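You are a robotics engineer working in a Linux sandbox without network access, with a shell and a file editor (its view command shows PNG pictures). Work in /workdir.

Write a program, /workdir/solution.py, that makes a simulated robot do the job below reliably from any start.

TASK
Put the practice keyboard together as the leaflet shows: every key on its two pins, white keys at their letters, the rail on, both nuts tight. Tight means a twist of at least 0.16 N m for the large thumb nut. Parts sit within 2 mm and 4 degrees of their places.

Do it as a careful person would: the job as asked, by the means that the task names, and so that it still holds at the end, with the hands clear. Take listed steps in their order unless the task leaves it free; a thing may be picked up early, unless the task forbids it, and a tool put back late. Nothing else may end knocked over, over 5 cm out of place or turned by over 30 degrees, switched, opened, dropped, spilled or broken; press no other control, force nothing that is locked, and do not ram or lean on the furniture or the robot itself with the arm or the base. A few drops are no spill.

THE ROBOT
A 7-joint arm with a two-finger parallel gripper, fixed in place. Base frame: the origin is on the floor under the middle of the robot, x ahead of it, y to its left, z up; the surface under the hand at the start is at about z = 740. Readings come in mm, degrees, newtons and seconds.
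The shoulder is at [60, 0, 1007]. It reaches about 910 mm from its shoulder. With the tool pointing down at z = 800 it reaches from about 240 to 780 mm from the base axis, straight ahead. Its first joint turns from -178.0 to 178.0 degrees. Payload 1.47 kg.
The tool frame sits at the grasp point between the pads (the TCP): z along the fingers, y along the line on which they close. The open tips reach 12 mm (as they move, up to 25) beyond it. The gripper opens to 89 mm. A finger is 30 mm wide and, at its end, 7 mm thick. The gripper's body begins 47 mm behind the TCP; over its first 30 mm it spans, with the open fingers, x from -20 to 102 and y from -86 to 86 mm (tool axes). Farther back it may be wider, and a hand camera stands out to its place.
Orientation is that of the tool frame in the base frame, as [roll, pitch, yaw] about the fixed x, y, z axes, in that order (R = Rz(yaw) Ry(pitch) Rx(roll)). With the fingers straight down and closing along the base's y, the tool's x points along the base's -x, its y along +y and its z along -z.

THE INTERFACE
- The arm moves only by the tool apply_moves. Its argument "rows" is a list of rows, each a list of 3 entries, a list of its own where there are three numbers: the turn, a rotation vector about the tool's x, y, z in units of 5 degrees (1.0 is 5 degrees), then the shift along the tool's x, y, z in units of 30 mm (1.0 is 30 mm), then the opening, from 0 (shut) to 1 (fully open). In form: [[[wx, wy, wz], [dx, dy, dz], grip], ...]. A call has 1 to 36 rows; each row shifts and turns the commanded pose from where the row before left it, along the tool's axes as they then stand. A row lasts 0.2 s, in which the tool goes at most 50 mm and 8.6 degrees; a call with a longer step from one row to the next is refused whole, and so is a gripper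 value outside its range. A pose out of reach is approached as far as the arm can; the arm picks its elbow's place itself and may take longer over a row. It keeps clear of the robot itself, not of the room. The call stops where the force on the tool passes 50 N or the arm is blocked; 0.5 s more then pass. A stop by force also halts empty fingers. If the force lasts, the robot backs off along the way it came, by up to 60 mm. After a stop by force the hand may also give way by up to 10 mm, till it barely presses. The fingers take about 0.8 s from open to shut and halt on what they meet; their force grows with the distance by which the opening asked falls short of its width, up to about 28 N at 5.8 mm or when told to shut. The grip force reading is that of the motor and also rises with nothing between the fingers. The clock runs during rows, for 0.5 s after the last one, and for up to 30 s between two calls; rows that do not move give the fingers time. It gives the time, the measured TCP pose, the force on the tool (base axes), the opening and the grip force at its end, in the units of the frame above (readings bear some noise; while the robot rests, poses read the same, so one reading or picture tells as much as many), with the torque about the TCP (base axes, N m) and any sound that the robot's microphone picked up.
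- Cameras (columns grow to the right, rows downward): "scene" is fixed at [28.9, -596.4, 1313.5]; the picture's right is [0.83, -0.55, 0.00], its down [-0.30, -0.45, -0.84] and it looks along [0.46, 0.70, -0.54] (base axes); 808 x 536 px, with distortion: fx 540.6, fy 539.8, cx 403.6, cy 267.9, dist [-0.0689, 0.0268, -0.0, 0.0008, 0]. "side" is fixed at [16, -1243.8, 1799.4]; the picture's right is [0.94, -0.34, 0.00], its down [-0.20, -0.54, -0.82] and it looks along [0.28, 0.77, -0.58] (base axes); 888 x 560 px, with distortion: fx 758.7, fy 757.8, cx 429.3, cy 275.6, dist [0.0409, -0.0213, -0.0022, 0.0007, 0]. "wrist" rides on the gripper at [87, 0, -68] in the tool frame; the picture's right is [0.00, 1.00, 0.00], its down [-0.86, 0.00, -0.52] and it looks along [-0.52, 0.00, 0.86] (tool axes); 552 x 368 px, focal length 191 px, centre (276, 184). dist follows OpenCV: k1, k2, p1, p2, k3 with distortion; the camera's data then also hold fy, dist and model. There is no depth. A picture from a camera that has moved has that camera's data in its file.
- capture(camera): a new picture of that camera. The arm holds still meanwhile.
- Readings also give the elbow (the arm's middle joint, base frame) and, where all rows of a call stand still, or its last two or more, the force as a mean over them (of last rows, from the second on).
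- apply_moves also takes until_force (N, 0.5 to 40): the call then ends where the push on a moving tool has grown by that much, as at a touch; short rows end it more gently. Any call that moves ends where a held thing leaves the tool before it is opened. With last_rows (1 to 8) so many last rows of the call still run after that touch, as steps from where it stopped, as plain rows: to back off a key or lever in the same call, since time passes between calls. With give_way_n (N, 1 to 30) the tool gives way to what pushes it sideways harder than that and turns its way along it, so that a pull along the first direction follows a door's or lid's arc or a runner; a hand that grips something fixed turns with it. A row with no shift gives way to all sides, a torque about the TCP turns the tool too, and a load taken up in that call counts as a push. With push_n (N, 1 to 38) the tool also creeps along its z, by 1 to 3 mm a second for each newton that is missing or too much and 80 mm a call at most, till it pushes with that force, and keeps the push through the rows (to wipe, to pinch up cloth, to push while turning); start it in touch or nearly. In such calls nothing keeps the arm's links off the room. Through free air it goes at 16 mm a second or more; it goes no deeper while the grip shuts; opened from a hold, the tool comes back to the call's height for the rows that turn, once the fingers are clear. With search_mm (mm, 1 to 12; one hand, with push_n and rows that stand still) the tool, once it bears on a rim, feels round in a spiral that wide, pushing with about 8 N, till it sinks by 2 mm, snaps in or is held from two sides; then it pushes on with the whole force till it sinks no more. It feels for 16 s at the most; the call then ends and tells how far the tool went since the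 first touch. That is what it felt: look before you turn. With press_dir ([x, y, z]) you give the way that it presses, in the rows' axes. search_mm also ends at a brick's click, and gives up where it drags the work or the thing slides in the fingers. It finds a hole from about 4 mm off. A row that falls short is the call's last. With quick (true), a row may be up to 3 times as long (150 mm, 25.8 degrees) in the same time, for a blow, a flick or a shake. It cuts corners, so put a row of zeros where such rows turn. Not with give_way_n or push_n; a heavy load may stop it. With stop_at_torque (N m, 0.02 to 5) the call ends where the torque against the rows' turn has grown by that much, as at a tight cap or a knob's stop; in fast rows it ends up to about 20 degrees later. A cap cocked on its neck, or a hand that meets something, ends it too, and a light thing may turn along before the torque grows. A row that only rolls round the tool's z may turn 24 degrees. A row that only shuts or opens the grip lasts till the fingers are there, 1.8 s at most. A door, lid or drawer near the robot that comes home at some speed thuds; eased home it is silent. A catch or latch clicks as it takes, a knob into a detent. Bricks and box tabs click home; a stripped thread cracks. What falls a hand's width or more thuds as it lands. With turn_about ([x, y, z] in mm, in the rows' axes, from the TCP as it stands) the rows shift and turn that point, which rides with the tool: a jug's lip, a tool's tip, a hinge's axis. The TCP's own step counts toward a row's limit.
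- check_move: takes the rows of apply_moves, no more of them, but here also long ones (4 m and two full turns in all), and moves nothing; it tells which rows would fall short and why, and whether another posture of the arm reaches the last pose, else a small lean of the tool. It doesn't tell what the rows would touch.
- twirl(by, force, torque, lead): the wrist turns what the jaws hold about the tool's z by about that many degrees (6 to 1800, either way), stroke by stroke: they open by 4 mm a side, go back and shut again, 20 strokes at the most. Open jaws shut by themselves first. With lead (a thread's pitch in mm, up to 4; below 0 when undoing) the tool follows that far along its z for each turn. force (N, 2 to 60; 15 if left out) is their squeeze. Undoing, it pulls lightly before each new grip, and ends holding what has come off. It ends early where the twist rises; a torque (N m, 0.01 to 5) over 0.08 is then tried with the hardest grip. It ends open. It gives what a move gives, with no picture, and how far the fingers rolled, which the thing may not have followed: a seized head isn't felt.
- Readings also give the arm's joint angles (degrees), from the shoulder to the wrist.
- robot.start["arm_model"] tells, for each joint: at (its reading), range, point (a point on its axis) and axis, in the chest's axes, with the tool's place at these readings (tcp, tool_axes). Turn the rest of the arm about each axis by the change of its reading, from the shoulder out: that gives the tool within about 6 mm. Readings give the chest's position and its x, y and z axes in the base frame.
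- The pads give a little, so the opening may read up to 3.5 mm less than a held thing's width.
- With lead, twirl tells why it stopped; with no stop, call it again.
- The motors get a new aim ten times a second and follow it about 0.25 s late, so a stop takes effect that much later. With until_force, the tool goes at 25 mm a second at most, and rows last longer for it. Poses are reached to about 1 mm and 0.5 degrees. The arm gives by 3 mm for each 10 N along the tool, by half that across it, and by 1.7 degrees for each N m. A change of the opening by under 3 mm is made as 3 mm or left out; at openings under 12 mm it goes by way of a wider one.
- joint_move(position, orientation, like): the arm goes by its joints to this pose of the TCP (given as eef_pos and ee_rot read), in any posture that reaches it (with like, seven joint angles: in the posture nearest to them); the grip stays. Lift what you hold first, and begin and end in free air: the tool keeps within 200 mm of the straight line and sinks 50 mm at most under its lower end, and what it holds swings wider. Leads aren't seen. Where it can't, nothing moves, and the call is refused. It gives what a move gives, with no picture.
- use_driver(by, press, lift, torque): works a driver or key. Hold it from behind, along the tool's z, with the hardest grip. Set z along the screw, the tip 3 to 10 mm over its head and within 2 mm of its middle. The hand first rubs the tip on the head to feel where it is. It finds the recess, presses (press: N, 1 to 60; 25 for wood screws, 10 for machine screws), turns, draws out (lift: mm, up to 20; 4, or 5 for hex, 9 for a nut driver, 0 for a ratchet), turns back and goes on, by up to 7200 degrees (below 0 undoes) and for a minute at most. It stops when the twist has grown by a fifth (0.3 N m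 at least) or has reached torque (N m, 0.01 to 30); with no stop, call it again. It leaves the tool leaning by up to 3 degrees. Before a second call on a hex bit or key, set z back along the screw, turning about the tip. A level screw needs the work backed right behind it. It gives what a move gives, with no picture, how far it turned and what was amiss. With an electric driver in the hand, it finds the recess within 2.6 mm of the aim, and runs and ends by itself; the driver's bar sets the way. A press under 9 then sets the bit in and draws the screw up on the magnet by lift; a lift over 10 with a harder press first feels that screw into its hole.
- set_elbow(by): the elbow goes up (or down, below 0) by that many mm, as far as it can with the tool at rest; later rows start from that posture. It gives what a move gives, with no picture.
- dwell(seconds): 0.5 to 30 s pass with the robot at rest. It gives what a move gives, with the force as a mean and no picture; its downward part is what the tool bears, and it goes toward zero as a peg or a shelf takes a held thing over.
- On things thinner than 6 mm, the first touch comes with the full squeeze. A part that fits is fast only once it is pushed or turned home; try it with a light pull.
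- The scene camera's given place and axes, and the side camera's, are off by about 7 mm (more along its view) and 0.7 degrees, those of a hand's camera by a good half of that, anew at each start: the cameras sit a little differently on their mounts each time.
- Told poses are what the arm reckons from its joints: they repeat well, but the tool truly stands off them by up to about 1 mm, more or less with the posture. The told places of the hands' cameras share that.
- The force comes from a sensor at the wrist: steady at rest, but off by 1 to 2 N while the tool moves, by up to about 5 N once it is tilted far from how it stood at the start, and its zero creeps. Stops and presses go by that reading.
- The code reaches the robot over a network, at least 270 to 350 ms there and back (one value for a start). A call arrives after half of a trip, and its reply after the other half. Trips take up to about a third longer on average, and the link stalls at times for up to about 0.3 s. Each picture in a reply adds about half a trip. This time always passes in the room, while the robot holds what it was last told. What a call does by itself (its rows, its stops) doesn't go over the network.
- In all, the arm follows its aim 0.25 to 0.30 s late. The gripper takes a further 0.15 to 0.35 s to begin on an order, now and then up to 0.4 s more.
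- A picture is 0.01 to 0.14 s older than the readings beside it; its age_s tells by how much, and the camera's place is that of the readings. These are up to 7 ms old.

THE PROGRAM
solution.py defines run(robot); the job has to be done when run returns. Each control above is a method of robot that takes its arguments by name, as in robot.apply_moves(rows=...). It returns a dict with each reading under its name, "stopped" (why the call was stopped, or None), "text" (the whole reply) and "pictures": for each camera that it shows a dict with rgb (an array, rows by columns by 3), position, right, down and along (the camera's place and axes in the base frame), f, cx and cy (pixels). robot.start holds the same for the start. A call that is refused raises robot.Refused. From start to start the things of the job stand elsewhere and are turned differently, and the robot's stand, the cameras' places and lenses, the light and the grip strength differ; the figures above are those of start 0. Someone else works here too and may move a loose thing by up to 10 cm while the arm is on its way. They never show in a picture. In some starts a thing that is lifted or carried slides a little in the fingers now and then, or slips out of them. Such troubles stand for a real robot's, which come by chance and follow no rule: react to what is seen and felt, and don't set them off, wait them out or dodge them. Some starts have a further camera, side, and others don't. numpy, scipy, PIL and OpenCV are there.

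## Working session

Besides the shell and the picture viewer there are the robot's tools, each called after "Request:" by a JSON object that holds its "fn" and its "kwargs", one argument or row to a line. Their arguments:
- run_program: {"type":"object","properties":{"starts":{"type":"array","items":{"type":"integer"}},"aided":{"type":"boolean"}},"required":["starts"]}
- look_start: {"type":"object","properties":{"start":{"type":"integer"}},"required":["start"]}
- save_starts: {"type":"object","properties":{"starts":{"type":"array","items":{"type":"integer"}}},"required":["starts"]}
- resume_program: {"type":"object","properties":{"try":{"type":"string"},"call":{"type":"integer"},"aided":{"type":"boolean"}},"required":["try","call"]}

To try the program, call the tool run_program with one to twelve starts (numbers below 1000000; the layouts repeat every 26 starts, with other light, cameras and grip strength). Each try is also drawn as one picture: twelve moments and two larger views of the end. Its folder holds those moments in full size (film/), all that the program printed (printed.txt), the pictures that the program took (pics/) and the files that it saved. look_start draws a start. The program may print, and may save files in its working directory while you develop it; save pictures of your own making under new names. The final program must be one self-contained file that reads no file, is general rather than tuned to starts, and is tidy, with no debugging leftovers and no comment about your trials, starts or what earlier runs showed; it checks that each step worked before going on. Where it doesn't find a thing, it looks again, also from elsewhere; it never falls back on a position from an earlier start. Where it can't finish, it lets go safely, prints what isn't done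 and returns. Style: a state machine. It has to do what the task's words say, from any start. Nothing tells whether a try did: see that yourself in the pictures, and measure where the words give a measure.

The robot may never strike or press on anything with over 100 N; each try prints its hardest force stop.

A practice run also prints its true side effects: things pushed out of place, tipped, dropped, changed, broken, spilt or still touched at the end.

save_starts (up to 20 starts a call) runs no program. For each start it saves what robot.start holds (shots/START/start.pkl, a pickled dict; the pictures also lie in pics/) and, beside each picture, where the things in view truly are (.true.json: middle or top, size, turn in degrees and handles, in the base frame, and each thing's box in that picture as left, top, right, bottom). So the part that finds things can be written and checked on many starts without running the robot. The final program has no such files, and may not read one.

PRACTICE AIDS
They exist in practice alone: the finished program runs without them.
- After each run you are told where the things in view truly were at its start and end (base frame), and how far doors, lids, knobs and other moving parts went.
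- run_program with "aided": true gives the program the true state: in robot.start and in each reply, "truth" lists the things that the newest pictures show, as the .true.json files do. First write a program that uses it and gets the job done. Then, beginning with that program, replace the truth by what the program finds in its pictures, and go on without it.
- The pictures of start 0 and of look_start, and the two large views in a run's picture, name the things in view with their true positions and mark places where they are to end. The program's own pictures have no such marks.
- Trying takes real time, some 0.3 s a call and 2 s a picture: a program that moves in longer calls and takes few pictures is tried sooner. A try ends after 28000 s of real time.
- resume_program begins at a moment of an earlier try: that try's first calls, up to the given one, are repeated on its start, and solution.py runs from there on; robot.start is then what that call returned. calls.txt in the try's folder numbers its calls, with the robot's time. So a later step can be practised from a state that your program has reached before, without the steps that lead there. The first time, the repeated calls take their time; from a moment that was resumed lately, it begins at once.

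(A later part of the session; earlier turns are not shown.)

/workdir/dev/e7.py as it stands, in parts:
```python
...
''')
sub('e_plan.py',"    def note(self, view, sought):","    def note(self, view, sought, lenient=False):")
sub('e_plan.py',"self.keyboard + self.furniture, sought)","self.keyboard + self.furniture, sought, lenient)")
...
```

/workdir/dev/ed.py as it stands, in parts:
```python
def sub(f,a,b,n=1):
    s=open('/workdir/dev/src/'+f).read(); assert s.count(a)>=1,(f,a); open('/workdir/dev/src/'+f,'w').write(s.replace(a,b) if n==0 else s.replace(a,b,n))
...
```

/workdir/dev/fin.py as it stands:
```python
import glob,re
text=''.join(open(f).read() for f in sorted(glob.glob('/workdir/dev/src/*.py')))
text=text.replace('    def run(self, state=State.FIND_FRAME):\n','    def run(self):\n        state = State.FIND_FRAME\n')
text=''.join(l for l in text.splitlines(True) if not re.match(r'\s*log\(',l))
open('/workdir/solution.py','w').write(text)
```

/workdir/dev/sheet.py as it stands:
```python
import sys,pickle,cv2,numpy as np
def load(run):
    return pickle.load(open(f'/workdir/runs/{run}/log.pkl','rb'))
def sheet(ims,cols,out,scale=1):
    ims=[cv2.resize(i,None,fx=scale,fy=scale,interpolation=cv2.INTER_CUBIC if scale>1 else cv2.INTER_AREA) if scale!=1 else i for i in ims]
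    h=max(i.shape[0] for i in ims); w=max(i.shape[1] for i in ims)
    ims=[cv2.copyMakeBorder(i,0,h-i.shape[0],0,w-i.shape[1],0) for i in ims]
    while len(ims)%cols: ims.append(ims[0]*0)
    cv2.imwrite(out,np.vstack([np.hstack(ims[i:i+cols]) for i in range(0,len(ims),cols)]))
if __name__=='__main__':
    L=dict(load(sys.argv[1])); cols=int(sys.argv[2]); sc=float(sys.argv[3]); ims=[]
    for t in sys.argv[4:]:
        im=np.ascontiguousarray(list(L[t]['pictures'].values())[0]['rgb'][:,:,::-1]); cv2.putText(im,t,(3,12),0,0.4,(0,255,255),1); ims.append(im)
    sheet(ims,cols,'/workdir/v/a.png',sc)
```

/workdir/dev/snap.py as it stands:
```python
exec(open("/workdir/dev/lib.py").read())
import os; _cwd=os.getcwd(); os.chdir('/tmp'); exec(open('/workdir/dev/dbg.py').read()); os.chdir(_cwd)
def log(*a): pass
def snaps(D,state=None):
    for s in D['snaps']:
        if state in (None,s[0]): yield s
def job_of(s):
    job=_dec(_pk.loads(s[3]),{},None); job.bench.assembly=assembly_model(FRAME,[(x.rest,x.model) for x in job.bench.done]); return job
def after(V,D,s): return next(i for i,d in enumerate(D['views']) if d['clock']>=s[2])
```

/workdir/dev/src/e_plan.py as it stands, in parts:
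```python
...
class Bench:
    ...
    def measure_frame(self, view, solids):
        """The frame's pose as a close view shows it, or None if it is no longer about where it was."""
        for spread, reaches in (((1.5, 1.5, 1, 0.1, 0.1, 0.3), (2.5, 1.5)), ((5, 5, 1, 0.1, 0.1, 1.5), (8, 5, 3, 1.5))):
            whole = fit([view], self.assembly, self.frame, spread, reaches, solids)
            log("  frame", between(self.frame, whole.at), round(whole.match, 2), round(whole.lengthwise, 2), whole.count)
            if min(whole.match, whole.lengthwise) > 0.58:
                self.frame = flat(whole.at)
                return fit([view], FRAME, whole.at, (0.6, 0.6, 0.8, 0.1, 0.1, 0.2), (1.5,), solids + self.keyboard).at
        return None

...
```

View /workdir/v/a.png

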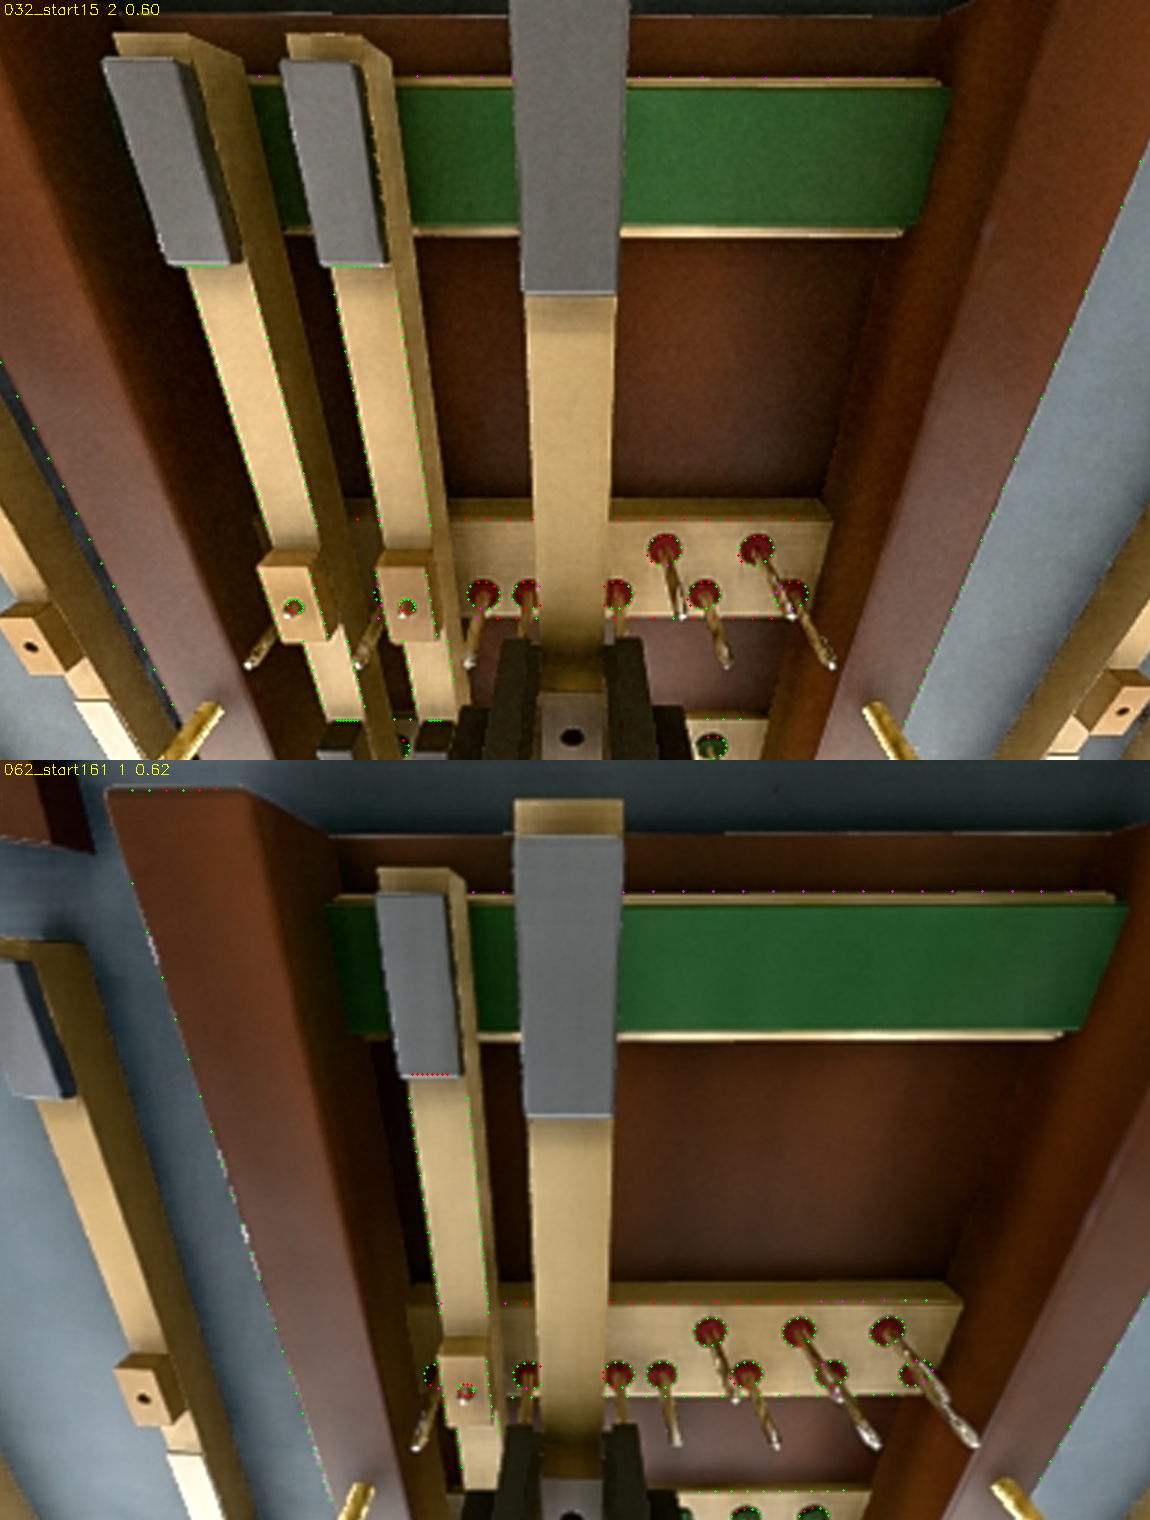

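```bash
cd /workdir/dev; sed -i '/^worst.sort/,$d' /tmp/fr1.py; cat >> /tmp/fr1.py <<'E'
print('neg with match>0.6, top lengthwise', N[N[:,1]>0.6][np.argsort(-N[N[:,1]>0.6][:,2])[:6]])
E
python - < /tmp/fr1.py | tail -7; grep -h "  cal" /workdir/runs/0{32,39,48,62}*/log.txt | awk '{print $2,$3}' | sort -n | head -4;  grep -h "  cal" /workdir/runs/0{32,39,48,62}*/log.txt | awk '{print $3,$2}' | sort -n | head -4
```

```text
 [  0.55   0.6    0.29 -13.76]
 [  0.52   0.56   0.43 -14.24]
 [  0.51   0.53   0.01  14.18]]
neg with match>0.6, top lengthwise [[ 2.    0.67  0.37 -1.72  0.12]
 [12.    0.65  0.15  3.47 -0.11]
 [12.    0.66  0.12 -6.08 -0.06]
 [12.    0.61  0.04 -5.72 -0.07]]
0.8 0.77
0.83 0.81
0.83 0.85
0.84 0.84
0.77 0.8
0.81 0.83
0.82 0.85
0.84 0.84
```

```bash
cd /workdir/dev; python - <<'E'
exec(open('ed.py').read())
sub('e_plan.py','if min(whole.match, whole.lengthwise) > 0.58:','if whole.match > 0.62 and whole.lengthwise > 0.48:')
E
python fin.py; python -m py_compile /workdir/solution.py; python /tmp/lint.py; awk 'length>120' /workdir/solution.py; grep -n "DBG\|[^.]log(" /workdir/solution.py; wc -l /workdir/solution.py; cp -r src src_063
```

```text
once: ['follow_frame', 'pick', 'align', 'retreat', 'drag', 'tighten', 'check', 'put_on', 'choose', 'look_around', 'carry', 'approach', 'calibrate', 'retake']
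undefined: {'trouble'}
1757 /workdir/solution.py
```

Request:
{"fn": "run_program", "kwargs": {
  "starts": [364,365,366,367,368,369,370,371,372,373,374,375]
}}

```text
start 364: the program ran to its end; ended at 869 s after 304 calls; force stops 0; side effects: none; picture: runs/063_start364/film.png
truly, at the start (base frame, mm): key frame middle [527.0, 119.0, 779.0], turned -98.0 degrees; white c key middle [479.0, -132.0, 753.0], turned -88.0 degrees; black key middle [521.0, 317.0, 755.0], turned -88.0 degrees; white d key middle [452.0, 573.0, 753.0], turned -72.0 degrees; black key middle [461.0, -299.0, 755.0], turned -94.0 degrees; white e key middle [475.0, 436.0, 753.0], turned -90.0 degrees; white f key middle [556.0, -238.0, 753.0], turned -86.0 degrees; black key middle [468.0, -36.0, 755.0], turned -89.0 degrees; white g key middle [495.0, 277.0, 753.0], turned -89.0 degrees; black key middle [494.0, -183.0, 755.0], turned -89.0 degrees; white a key middle [451.0, -77.0, 753.0], turned -92.0 degrees; black key middle [485.0, 472.0, 755.0], turned -92.0 degrees; white b key middle [460.0, 369.0, 753.0], turned -89.0 degrees; key stop rail middle [706.0, 456.0, 747.0], turned -130.0 degrees; large thumb nut middle [632.0, -45.0, 746.0], turned 37.0 degrees; large thumb nut middle [662.0, -171.0, 746.0], turned -28.0 degrees
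truly, at the end (base frame, mm): key frame middle [527.0, 118.0, 779.0], turned -98.0 degrees; white c key middle [540.0, 188.0, 781.0], turned -98.0 degrees; black key middle [560.0, 147.0, 783.0], turned -98.0 degrees; white d key middle [536.0, 164.0, 781.0], turned -98.0 degrees; black key middle [546.0, 53.0, 783.0], turned -98.0 degrees; white e key middle [533.0, 141.0, 781.0], turned -98.0 degrees; white f key middle [529.0, 118.0, 781.0], turned -98.0 degrees; black key middle [564.0, 175.0, 783.0], turned -99.0 degrees; white g key middle [526.0, 95.0, 781.0], turned -98.0 degrees; black key middle [554.0, 106.0, 783.0], turned -98.0 degrees; white a key middle [523.0, 72.0, 781.0], turned -98.0 degrees; black key middle [550.0, 79.0, 783.0], turned -98.0 degrees; white b key middle [520.0, 48.0, 781.0], turned -98.0 degrees; key stop rail middle [517.0, 121.0, 798.0], turned -98.0 degrees; large thumb nut middle [530.0, 215.0, 811.0], turned 17.0 degrees; large thumb nut middle [502.0, 25.0, 811.0], turned -44.0 degrees

start 365: the program ran to its end; ended at 928 s after 335 calls; force stops 0; side effects: none; picture: runs/063_start365/film.png
truly, at the start (base frame, mm): key frame middle [310.0, -287.0, 779.0], turned -133.0 degrees; white c key middle [123.0, -464.0, 753.0], turned -133.0 degrees; black key middle [449.0, -148.0, 755.0], turned -135.0 degrees; white d key middle [719.0, -32.0, 753.0], turned -160.0 degrees; black key middle [139.0, -716.0, 755.0], turned -140.0 degrees; white e key middle [523.0, -52.0, 753.0], turned -130.0 degrees; white f key middle [117.0, -615.0, 753.0], turned -135.0 degrees; black key middle [201.0, -390.0, 755.0], turned -140.0 degrees; white g key middle [451.0, -211.0, 753.0], turned -134.0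 degrees; black key middle [129.0, -541.0, 755.0], turned -130.0 degrees; white a key middle [174.0, -440.0, 753.0], turned -138.0 degrees; black key middle [610.0, -58.0, 755.0], turned -137.0 degrees; white b key middle [481.0, -110.0, 753.0], turned -136.0 degrees; key stop rail middle [610.0, -317.0, 747.0], turned 47.0 degrees; large thumb nut middle [305.0, -563.0, 746.0], turned -11.0 degrees; large thumb nut middle [304.0, -703.0, 746.0], turned -76.0 degrees
truly, at the end (base frame, mm): key frame middle [310.0, -287.0, 779.0], turned -133.0 degrees; white c key middle [360.0, -237.0, 781.0], turned -133.0 degrees; black key middle [353.0, -282.0, 783.0], turned -133.0 degrees; white d key middle [344.0, -254.0, 781.0], turned -133.0 degrees; black key middle [289.0, -351.0, 783.0], turned -133.0 degrees; white e key middle [328.0, -271.0, 781.0], turned -133.0 degrees; white f key middle [312.0, -289.0, 781.0], turned -133.0 degrees; black key middle [372.0, -261.0, 783.0], turned -133.0 degrees; white g key middle [296.0, -306.0, 781.0], turned -133.0 degrees; black key middle [325.0, -312.0, 783.0], turned -133.0 degrees; white a key middle [280.0, -323.0, 781.0], turned -133.0 degrees; black key middle [307.0, -332.0, 783.0], turned -133.0 degrees; white b key middle [264.0, -340.0, 781.0], turned -133.0 degrees; key stop rail middle [302.0, -279.0, 798.0], turned 47.0 degrees; large thumb nut middle [367.0, -209.0, 811.0], turned -27.0 degrees; large thumb nut middle [237.0, -350.0, 811.0], turned -102.0 degrees

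start 366: the program ran to its end; ended at 968 s after 344 calls; force stops 0; side effects: none; picture: runs/063_start366/film.png
truly, at the start (base frame, mm): key frame middle [359.0, 449.0, 779.0], turned -48.0 degrees; white c key middle [532.0, 263.0, 753.0], turned -50.0 degrees; black key middle [193.0, 585.0, 755.0], turned -45.0 degrees; white d key middle [6.0, 748.0, 753.0], turned -53.0 degrees; black key middle [650.0, 112.0, 755.0], turned -35.0 degrees; white e key middle [90.0, 626.0, 753.0], turned -45.0 degrees; white f key middle [617.0, 191.0, 753.0], turned -42.0 degrees; black key middle [449.0, 329.0, 755.0], turned -45.0 degrees; white g key middle [196.0, 533.0, 753.0], turned -47.0 degrees; black key middle [588.0, 222.0, 755.0], turned -46.0 degrees; white a key middle [460.0, 279.0, 753.0], turned -47.0 degrees; black key middle [30.0, 658.0, 755.0], turned -43.0 degrees; white b key middle [147.0, 597.0, 753.0], turned -42.0 degrees; key stop rail middle [277.0, 765.0, 747.0], turned -36.0 degrees; large thumb nut middle [611.0, 465.0, 746.0], turned -39.0 degrees; large thumb nut middle [677.0, 364.0, 746.0], turned -56.0 degrees
truly, at the end (base frame, mm): key frame middle [359.0, 449.0, 779.0], turned -48.0 degrees; white c key middle [313.0, 502.0, 781.0], turned -48.0 degrees; black key middle [358.0, 492.0, 783.0], turned -48.0 degrees; white d key middle [330.0, 485.0, 781.0], turned -48.0 degrees; black key middle [422.0, 422.0, 783.0], turned -48.0 degrees; white e key middle [345.0, 468.0, 781.0], turned -48.0 degrees; white f key middle [361.0, 450.0, 781.0], turned -48.0 degrees; black key middle [339.0, 513.0, 783.0], turned -48.0 degrees; white g key middle [377.0, 433.0, 781.0], turned -48.0 degrees;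 black key middle [385.0, 461.0, 783.0], turned -48.0 degrees; white a key middle [393.0, 416.0, 781.0], turned -48.0 degrees; black key middle [403.0, 441.0, 783.0], turned -48.0 degrees; white b key middle [408.0, 398.0, 781.0], turned -48.0 degrees; key stop rail middle [350.0, 441.0, 798.0], turned -48.0 degrees; large thumb nut middle [286.0, 512.0, 811.0], turned -32.0 degrees; large thumb nut middle [416.0, 370.0, 811.0], turned -40.0 degrees

start 367: the program ran to its end; ended at 1002 s after 374 calls; force stops 0; side effects: none; picture: runs/063_start367/film.png
truly, at the start (base frame, mm): key frame middle [320.0, 344.0, 779.0], turned -41.0 degrees; white c key middle [504.0, 173.0, 753.0], turned -48.0 degrees; black key middle [161.0, 473.0, 755.0], turned -49.0 degrees; white d key middle [72.0, 747.0, 753.0], turned -45.0 degrees; black key middle [718.0, 105.0, 755.0], turned -61.0 degrees; white e key middle [103.0, 566.0, 753.0], turned -47.0 degrees; white f key middle [579.0, 78.0, 753.0], turned -43.0 degrees; black key middle [420.0, 232.0, 755.0], turned -48.0 degrees; white g key middle [197.0, 436.0, 753.0], turned -48.0 degrees; black key middle [587.0, 176.0, 755.0], turned -45.0 degrees; white a key middle [459.0, 206.0, 753.0], turned -44.0 degrees; black key middle [114.0, 677.0, 755.0], turned -58.0 degrees; white b key middle [123.0, 509.0, 753.0], turned -49.0 degrees; key stop rail middle [319.0, 755.0, 747.0], turned -155.0 degrees; large thumb nut middle [576.0, 332.0, 746.0], turned 65.0 degrees; large thumb nut middle [700.0, 287.0, 746.0], turned -39.0 degrees
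truly, at the end (base frame, mm): key frame middle [320.0, 344.0, 779.0], turned -41.0 degrees; white c key middle [269.0, 393.0, 781.0], turned -41.0 degrees; black key middle [314.0, 387.0, 783.0], turned -41.0 degrees; white d key middle [286.0, 377.0, 781.0], turned -41.0 degrees; black key middle [385.0, 324.0, 783.0], turned -41.0 degrees; white e key middle [304.0, 362.0, 781.0], turned -41.0 degrees; white f key middle [322.0, 346.0, 781.0], turned -41.0 degrees; black key middle [293.0, 406.0, 783.0], turned -41.0 degrees; white g key middle [339.0, 331.0, 781.0], turned -41.0 degrees; black key middle [345.0, 360.0, 783.0], turned -41.0 degrees; white a key middle [357.0, 315.0, 781.0], turned -41.0 degrees; black key middle [365.0, 342.0, 783.0], turned -41.0 degrees; white b key middle [374.0, 299.0, 781.0], turned -41.0 degrees; key stop rail middle [313.0, 336.0, 798.0], turned -42.0 degrees; large thumb nut middle [241.0, 399.0, 811.0], turned 72.0 degrees; large thumb nut middle [385.0, 272.0, 811.0], turned -32.0 degrees

start 368: the program ran to its end; ended at 919 s after 329 calls; force stops 0; side effects: none; picture: runs/063_start368/film.png
truly, at the start (base frame, mm): key frame middle [323.0, 414.0, 779.0], turned -49.0 degrees; white c key middle [467.0, 181.0, 753.0], turned -46.0 degrees; black key middle [129.0, 529.0, 755.0], turned -43.0 degrees; white d key middle [-12.0, 702.0, 753.0], turned -35.0 degrees; black key middle [678.0, 97.0, 755.0], turned -50.0 degrees; white e key middle [77.0, 616.0, 753.0], turned -42.0 degrees; white f key middle [585.0, 148.0, 753.0], turned -39.0 degrees; black key middle [449.0, 320.0, 755.0], turned -42.0 degrees; white g key middle [175.0, 506.0, 753.0], turned -47.0 degrees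; black key middle [551.0, 186.0, 755.0], turned -47.0 degrees; white a key middle [419.0, 219.0, 753.0], turned -42.0 degrees; black key middle [26.0, 629.0, 755.0], turned -47.0 degrees; white b key middle [87.0, 555.0, 753.0], turned -44.0 degrees; key stop rail middle [220.0, 702.0, 747.0], turned -45.0 degrees; large thumb nut middle [577.0, 388.0, 746.0], turned 123.0 degrees; large thumb nut middle [651.0, 354.0, 746.0], turned -140.0 degrees
truly, at the end (base frame, mm): key frame middle [323.0, 414.0, 779.0], turned -49.0 degrees; white c key middle [279.0, 469.0, 781.0], turned -49.0 degrees; black key middle [323.0, 458.0, 783.0], turned -49.0 degrees; white d key middle [294.0, 451.0, 781.0], turned -49.0 degrees; black key middle [385.0, 386.0, 783.0], turned -49.0 degrees; white e key middle [310.0, 434.0, 781.0], turned -49.0 degrees; white f key middle [325.0, 416.0, 781.0], turned -49.0 degrees; black key middle [304.0, 479.0, 783.0], turned -49.0 degrees; white g key middle [340.0, 398.0, 781.0], turned -49.0 degrees; black key middle [350.0, 426.0, 783.0], turned -49.0 degrees; white a key middle [356.0, 380.0, 781.0], turned -49.0 degrees; black key middle [367.0, 406.0, 783.0], turned -49.0 degrees; white b key middle [371.0, 362.0, 781.0], turned -49.0 degrees; key stop rail middle [315.0, 407.0, 798.0], turned -49.0 degrees; large thumb nut middle [252.0, 479.0, 811.0], turned 123.0 degrees; large thumb nut middle [378.0, 334.0, 811.0], turned -166.0 degrees

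start 369: the program ran to its end; ended at 993 s after 346 calls; force stops 0; side effects: none; picture: runs/063_start369/film.png
truly, at the start (base frame, mm): key frame middle [452.0, 343.0, 779.0], turned -40.0 degrees; white c key middle [601.0, 103.0, 753.0], turned -42.0 degrees; black key middle [272.0, 455.0, 755.0], turned -44.0 degrees; white d key middle [86.0, 624.0, 753.0], turned -62.0 degrees; black key middle [807.0, 49.0, 755.0], turned 112.0 degrees; white e key middle [215.0, 551.0, 753.0], turned -46.0 degrees; white f key middle [674.0, 41.0, 753.0], turned -47.0 degrees; black key middle [604.0, 250.0, 755.0], turned -48.0 degrees; white g key middle [317.0, 449.0, 753.0], turned -45.0 degrees; black key middle [679.0, 122.0, 755.0], turned -43.0 degrees; white a key middle [590.0, 165.0, 753.0], turned -43.0 degrees; black key middle [134.0, 544.0, 755.0], turned -48.0 degrees; white b key middle [221.0, 497.0, 753.0], turned -46.0 degrees; key stop rail middle [367.0, 632.0, 747.0], turned -47.0 degrees; large thumb nut middle [740.0, 335.0, 746.0], turned -38.0 degrees; large thumb nut middle [767.0, 370.0, 746.0], turned 125.0 degrees
truly, at the end (base frame, mm): key frame middle [452.0, 342.0, 779.0], turned -40.0 degrees; white c key middle [400.0, 390.0, 781.0], turned -40.0 degrees; black key middle [445.0, 385.0, 783.0], turned -40.0 degrees; white d key middle [418.0, 374.0, 781.0], turned -40.0 degrees; black key middle [518.0, 324.0, 783.0], turned -40.0 degrees; white e key middle [436.0, 360.0, 781.0], turned -40.0 degrees; white f key middle [454.0, 345.0, 781.0], turned -40.0 degrees; black key middle [424.0, 403.0, 783.0], turned -40.0 degrees; white g key middle [472.0, 329.0, 781.0], turned -40.0 degrees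; black key middle [476.0, 359.0, 783.0], turned -40.0 degrees; white a key middle [490.0, 314.0, 781.0], turned -40.0 degrees; black key middle [497.0, 341.0, 783.0], turned -40.0 degrees; white b key middle [508.0, 299.0, 781.0], turned -40.0 degrees; key stop rail middle [445.0, 334.0, 798.0], turned -40.0 degrees; large thumb nut middle [372.0, 396.0, 811.0], turned 31.0 degrees; large thumb nut middle [519.0, 272.0, 811.0], turned -164.0 degrees

start 370: the program ran to its end; ended at 877 s after 304 calls; force stops 0; side effects: none; picture: runs/063_start370/film.png
truly, at the start (base frame, mm): key frame middle [370.0, 301.0, 779.0], turned -45.0 degrees; white c key middle [525.0, 133.0, 753.0], turned -43.0 degrees; black key middle [207.0, 459.0, 755.0], turned -50.0 degrees; white d key middle [40.0, 630.0, 753.0], turned -58.0 degrees; black key middle [670.0, -27.0, 755.0], turned -26.0 degrees; white e key middle [113.0, 523.0, 753.0], turned -48.0 degrees; white f key middle [599.0, 45.0, 753.0], turned -39.0 degrees; black key middle [484.0, 223.0, 755.0], turned -45.0 degrees; white g key middle [260.0, 414.0, 753.0], turned -54.0 degrees; black key middle [574.0, 124.0, 755.0], turned -47.0 degrees; white a key middle [504.0, 194.0, 753.0], turned -45.0 degrees; black key middle [107.0, 587.0, 755.0], turned -44.0 degrees; white b key middle [181.0, 511.0, 753.0], turned -42.0 degrees; key stop rail middle [415.0, 579.0, 747.0], turned -41.0 degrees; large thumb nut middle [647.0, 294.0, 746.0], turned 139.0 degrees; large thumb nut middle [704.0, 344.0, 746.0], turned 134.0 degrees
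truly, at the end (base frame, mm): key frame middle [370.0, 301.0, 779.0], turned -45.0 degrees; white c key middle [322.0, 353.0, 781.0], turned -45.0 degrees; black key middle [367.0, 344.0, 783.0], turned -45.0 degrees; white d key middle [339.0, 336.0, 781.0], turned -45.0 degrees; black key middle [434.0, 277.0, 783.0], turned -45.0 degrees; white e key middle [355.0, 320.0, 781.0], turned -45.0 degrees; white f key middle [372.0, 303.0, 781.0], turned -45.0 degrees; black key middle [347.0, 364.0, 783.0], turned -45.0 degrees; white g key middle [388.0, 286.0, 781.0], turned -45.0 degrees; black key middle [396.0, 315.0, 783.0], turned -45.0 degrees; white a key middle [405.0, 269.0, 781.0], turned -45.0 degrees; black key middle [415.0, 296.0, 783.0], turned -45.0 degrees; white b key middle [422.0, 253.0, 781.0], turned -45.0 degrees; key stop rail middle [362.0, 293.0, 798.0], turned -45.0 degrees; large thumb nut middle [294.0, 361.0, 811.0], turned 145.0 degrees; large thumb nut middle [430.0, 225.0, 811.0], turned 149.0 degrees

start 371: the program ran to its end; ended at 921 s after 333 calls; force stops 0; side effects: none; picture: runs/063_start371/film.png
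truly, at the start (base frame, mm): key frame middle [284.0, 397.0, 779.0], turned -42.0 degrees; white c key middle [506.0, 233.0, 753.0], turned -51.0 degrees; black key middle [76.0, 497.0, 755.0], turned -44.0 degrees; white d key middle [-8.0, 759.0, 753.0], turned -74.0 degrees; black key middle [686.0, 153.0, 755.0], turned -45.0 degrees; white e key middle [55.0, 600.0, 753.0], turned -41.0 degrees; white f key middle [521.0, 114.0, 753.0], turned -40.0 degrees; black key middle [403.0, 303.0, 755.0], turned -38.0 degrees; white g key middle [151.0, 505.0, 753.0], turned -41.0 degrees; black key middle [524.0, 184.0, 755.0], turned -45.0 degrees; white a key middle [460.0, 277.0, 753.0], turned -45.0 degrees; black key middle [47.0, 660.0, 755.0], turned -45.0 degrees; white b key middle [95.0, 573.0, 753.0], turned -46.0 degrees; key stop rail middle [319.0, 661.0, 747.0], turned -35.0 degrees; large thumb nut middle [523.0, 471.0, 746.0], turned -43.0 degrees; large thumb nut middle [617.0, 420.0, 746.0], turned 13.0 degrees
truly, at the end (base frame, mm): key frame middle [284.0, 397.0, 779.0], turned -42.0 degrees; white c key middle [234.0, 446.0, 781.0], turned -42.0 degrees; black key middle [279.0, 440.0, 783.0], turned -42.0 degrees; white d key middle [251.0, 430.0, 781.0], turned -42.0 degrees; black key middle [349.0, 376.0, 783.0], turned -42.0 degrees; white e key middle [269.0, 414.0, 781.0], turned -42.0 degrees; white f key middle [286.0, 399.0, 781.0], turned -42.0 degrees; black key middle [258.0, 458.0, 783.0], turned -42.0 degrees; white g key middle [303.0, 383.0, 781.0], turned -42.0 degrees; black key middle [309.0, 412.0, 783.0], turned -42.0 degrees; white a key middle [321.0, 368.0, 781.0], turned -42.0 degrees; black key middle [330.0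, 394.0, 783.0], turned -42.0 degrees; white b key middle [338.0, 352.0, 781.0], turned -42.0 degrees; key stop rail middle [276.0, 389.0, 798.0], turned -42.0 degrees; large thumb nut middle [206.0, 453.0, 811.0], turned -78.0 degrees; large thumb nut middle [349.0, 325.0, 811.0], turned -32.0 degrees

start 372: the program ran to its end; ended at 890 s after 304 calls; force stops 0; side effects: none; picture: runs/063_start372/film.png
truly, at the start (base frame, mm): key frame middle [386.0, 336.0, 779.0], turned -50.0 degrees; white c key middle [530.0, 132.0, 753.0], turned -48.0 degrees; black key middle [197.0, 427.0, 755.0], turned -46.0 degrees; white d key middle [30.0, 710.0, 753.0], turned -65.0 degrees; black key middle [671.0, 0.0, 755.0], turned -27.0 degrees; white e key middle [122.0, 542.0, 753.0], turned -46.0 degrees; white f key middle [610.0, 58.0, 753.0], turned -50.0 degrees; black key middle [466.0, 199.0, 755.0], turned -43.0 degrees; white g key middle [258.0, 427.0, 753.0], turned -43.0 degrees; black key middle [561.0, 99.0, 755.0], turned -43.0 degrees; white a key middle [502.0, 169.0, 753.0], turned -45.0 degrees; black key middle [37.0, 556.0, 755.0], turned -56.0 degrees; white b key middle [172.0, 501.0, 753.0], turned -37.0 degrees; key stop rail middle [334.0, 631.0, 747.0], turned -38.0 degrees; large thumb nut middle [709.0, 222.0, 746.0], turned 91.0 degrees; large thumb nut middle [696.0, 274.0, 746.0], turned -136.0 degrees
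truly, at the end (base frame, mm): key frame middle [386.0, 336.0, 779.0], turned -50.0 degrees; white c key middle [342.0, 392.0, 781.0], turned -50.0 degrees; black key middle [386.0, 379.0, 783.0], turned -50.0 degrees; white d key middle [358.0, 374.0, 781.0], turned -50.0 degrees; black key middle [447.0, 307.0, 783.0], turned -50.0 degrees; white e key middle [373.0, 356.0, 781.0], turned -50.0 degrees; white f key middle [388.0, 338.0, 781.0], turned -50.0 degrees; black key middle [368.0, 401.0, 783.0], turned -50.0 degrees; white g key middle [403.0, 320.0, 781.0], turned -50.0 degrees; black key middle [413.0, 348.0, 783.0], turned -50.0 degrees; white a key middle [418.0, 302.0, 781.0], turned -50.0 degrees; black key middle [430.0, 327.0, 783.0], turned -50.0 degrees; white b key middle [433.0, 284.0, 781.0], turned -50.0 degrees; key stop rail middle [377.0, 329.0, 798.0], turned -50.0 degrees; large thumb nut middle [439.0, 255.0, 811.0], turned 93.0 degrees; large thumb nut middle [316.0, 403.0, 811.0], turned 179.0 degrees

start 373: the program ran to its end; ended at 1137 s after 405 calls; force stops 0; side effects: none; picture: runs/063_start373/film.png
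truly, at the start (base frame, mm): key frame middle [408.0, 379.0, 779.0], turned -49.0 degrees; white c key middle [612.0, 194.0, 753.0], turned -49.0 degrees; black key middle [231.0, 458.0, 755.0], turned -45.0 degrees; white d key middle [156.0, 694.0, 753.0], turned -44.0 degrees; black key middle [724.0, 32.0, 755.0], turned -68.0 degrees; white e key middle [172.0, 566.0, 753.0], turned -45.0 degrees; white f key middle [688.0, 147.0, 753.0], turned -48.0 degrees; black key middle [544.0, 309.0, 755.0], turned -48.0 degrees; white g key middle [281.0, 459.0, 753.0], turned -45.0 degrees; black key middle [621.0, 139.0, 755.0], turned -46.0 degrees; white a key middle [522.0, 175.0, 753.0], turned -47.0 degrees; black key middle [145.0, 628.0, 755.0], turned -47.0 degrees; white b key middle [234.0, 534.0, 753.0], turned -45.0 degrees; key stop rail middle [337.0, 675.0, 747.0], turned -46.0 degrees; large thumb nut middle [733.0, 384.0, 746.0], turned 102.0 degrees; large thumb nut middle [672.0, 337.0, 746.0], turned 41.0 degrees
truly, at the end (base frame, mm): key frame middle [408.0, 379.0, 779.0], turned -49.0 degrees; white c key middle [364.0, 434.0, 781.0], turned -49.0 degrees; black key middle [389.0, 444.0, 783.0], turned -49.0 degrees; white d key middle [379.0, 416.0, 781.0], turned -49.0 degrees; black key middle [453.0, 371.0, 783.0], turned -49.0 degrees; white e key middle [395.0, 398.0, 781.0], turned -49.0 degrees; white f key middle [410.0, 381.0, 781.0], turned -49.0 degrees; black key middle [470.0, 351.0, 783.0], turned -49.0 degrees; white g key middle [426.0, 363.0, 781.0], turned -49.0 degrees; black key middle [408.0, 423.0, 783.0], turned -49.0 degrees; white a key middle [441.0, 345.0, 781.0], turned -49.0 degrees; black key middle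 [435.0, 391.0, 783.0], turned -49.0 degrees; white b key middle [457.0, 328.0, 781.0], turned -49.0 degrees; key stop rail middle [400.0, 372.0, 798.0], turned -49.0 degrees; large thumb nut middle [463.0, 300.0, 811.0], turned 76.0 degrees; large thumb nut middle [337.0, 444.0, 811.0], turned 41.0 degrees

start 374: the program ran to its end; ended at 949 s after 330 calls; force stops 0; side effects: none; picture: runs/063_start374/film.png
truly, at the start (base frame, mm): key frame middle [504.0, 110.0, 779.0], turned -90.0 degrees; white c key middle [491.0, -130.0, 753.0], turned -90.0 degrees; black key middle [501.0, 315.0, 755.0], turned -90.0 degrees; white d key middle [479.0, 541.0, 753.0], turned -92.0 degrees; black key middle [431.0, -330.0, 755.0], turned -85.0 degrees; white e key middle [477.0, 433.0, 753.0], turned -92.0 degrees; white f key middle [464.0, -258.0, 753.0], turned -92.0 degrees; black key middle [478.0, -31.0, 755.0], turned -88.0 degrees; white g key middle [467.0, 272.0, 753.0], turned -86.0 degrees; black key middle [439.0, -190.0, 755.0], turned -76.0 degrees; white a key middle [476.0, -79.0, 753.0], turned -88.0 degrees; black key middle [447.0, 486.0, 755.0], turned -91.0 degrees; white b key middle [476.0, 364.0, 753.0], turned -92.0 degrees; key stop rail middle [678.0, 386.0, 747.0], turned -92.0 degrees; large thumb nut middle [698.0, 0.0, 746.0], turned -121.0 degrees; large thumb nut middle [802.0, -38.0, 746.0], turned -95.0 degrees
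truly, at the end (base frame, mm): key frame middle [504.0, 110.0, 779.0], turned -90.0 degrees; white c key middle [506.0, 181.0, 781.0], turned -90.0 degrees; black key middle [532.0, 171.0, 783.0], turned -90.0 degrees; white d key middle [506.0, 158.0, 781.0], turned -90.0 degrees; black key middle [532.0, 75.0, 783.0], turned -90.0 degrees; white e key middle [506.0, 134.0, 781.0], turned -90.0 degrees; white f key middle [506.0, 111.0, 781.0], turned -90.0 degrees; black key middle [532.0, 48.0, 783.0], turned -90.0 degrees; white g key middle [506.0, 87.0, 781.0], turned -90.0 degrees; black key middle [532.0, 143.0, 783.0], turned -90.0 degrees; white a key middle [506.0, 63.0, 781.0], turned -90.0 degrees; black key middle [532.0, 102.0, 783.0], turned -90.0 degrees; white b key middle [506.0, 40.0, 781.0], turned -90.0 degrees; key stop rail middle [493.0, 110.0, 798.0], turned -90.0 degrees; large thumb nut middle [493.0, 206.0, 811.0], turned -120.0 degrees; large thumb nut middle [493.0, 14.0, 811.0], turned -95.0 degrees

start 375: the program ran to its end; ended at 940 s after 343 calls; force stops 0; side effects: none; picture: runs/063_start375/film.png
truly, at the start (base frame, mm): key frame middle [411.0, 382.0, 779.0], turned -47.0 degrees; white c key middle [583.0, 148.0, 753.0], turned -45.0 degrees; black key middle [292.0, 534.0, 755.0], turned -44.0 degrees; white d key middle [83.0, 761.0, 753.0], turned -23.0 degrees; black key middle [691.0, 17.0, 755.0], turned -50.0 degrees; white e key middle [158.0, 556.0, 753.0], turned -42.0 degrees; white f key middle [684.0, 119.0, 753.0], turned -49.0 degrees; black key middle [537.0, 272.0, 755.0], turned -43.0 degrees; white g key middle [284.0, 458.0, 753.0], turned -45.0 degrees; black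 key middle [630.0, 148.0, 755.0], turned -45.0 degrees; white a key middle [545.0, 170.0, 753.0], turned -45.0 degrees; black key middle [119.0, 600.0, 755.0], turned -54.0 degrees; white b key middle [200.0, 516.0, 753.0], turned -51.0 degrees; key stop rail middle [369.0, 677.0, 747.0], turned 125.0 degrees; large thumb nut middle [655.0, 310.0, 746.0], turned -56.0 degrees; large thumb nut middle [724.0, 263.0, 746.0], turned -22.0 degrees
truly, at the end (base frame, mm): key frame middle [411.0, 382.0, 779.0], turned -47.0 degrees; white c key middle [364.0, 435.0, 781.0], turned -47.0 degrees; black key middle [409.0, 426.0, 783.0], turned -47.0 degrees; white d key middle [381.0, 419.0, 781.0], turned -47.0 degrees; black key middle [474.0, 356.0, 783.0], turned -47.0 degrees; white e key middle [397.0, 401.0, 781.0], turned -47.0 degrees; white f key middle [413.0, 384.0, 781.0], turned -47.0 degrees; black key middle [390.0, 446.0, 783.0], turned -47.0 degrees; white g key middle [429.0, 367.0, 781.0], turned -46.0 degrees; black key middle [437.0, 395.0, 783.0], turned -47.0 degrees; white a key middle [445.0, 350.0, 781.0], turned -47.0 degrees; black key middle [456.0, 376.0, 783.0], turned -47.0 degrees; white b key middle [461.0, 333.0, 781.0], turned -46.0 degrees; key stop rail middle [403.0, 375.0, 798.0], turned 133.0 degrees; large thumb nut middle [337.0, 445.0, 811.0], turned -51.0 degrees; large thumb nut middle [469.0, 305.0, 811.0], turned 29.0 degrees
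```

```bash
cd /workdir/runs; for d in 063_*; do echo "$d: $(tr '\n' ' ' < $d/printed.txt | cut -c1-200) pics $(ls $d/pics/*wrist*.png 2>/dev/null | wc -l)"; done; ls 063_start373; cat /tmp/pics.py; grep -c . 063_start373/calls.txt; sed -n 1,3p 063_start373/calls.txt
```

```text
063_start364:  pics 74
063_start365:  pics 79
063_start366:  pics 80
063_start367:  pics 92
063_start368:  pics 79
063_start369:  pics 81
063_start370:  pics 74
063_start371:  pics 79
063_start372:  pics 74
063_start373:  pics 94
063_start374:  pics 78
063_start375:  pics 81
calls.txt
film
film.png
pics
printed.txt
solution.py
import sys,glob,cv2; sys.path.insert(0,'/workdir/dev')
from sheet import sheet
r=sys.argv[1]; fs=sorted(glob.glob(f'/workdir/runs/{r}/pics/*wrist.png'))
idx=eval(sys.argv[2]); sc=float(sys.argv[3]) if len(sys.argv)>3 else 1; cols=int(sys.argv[4]) if len(sys.argv)>4 else 3
ims=[]
for i in idx:
    im=cv2.resize(cv2.imread(fs[i]),None,fx=sc,fy=sc,interpolation=cv2.INTER_CUBIC); cv2.putText(im,f'{i%len(fs)} {fs[i][-13:-10]}',(3,14),0,.5,(0,255,255),1); ims.append(im)
sheet(ims,cols,'/workdir/v/a.png')
405
1 3.5 s joint_move
2 3.8 s capture
3 6.3 s apply_moves
```

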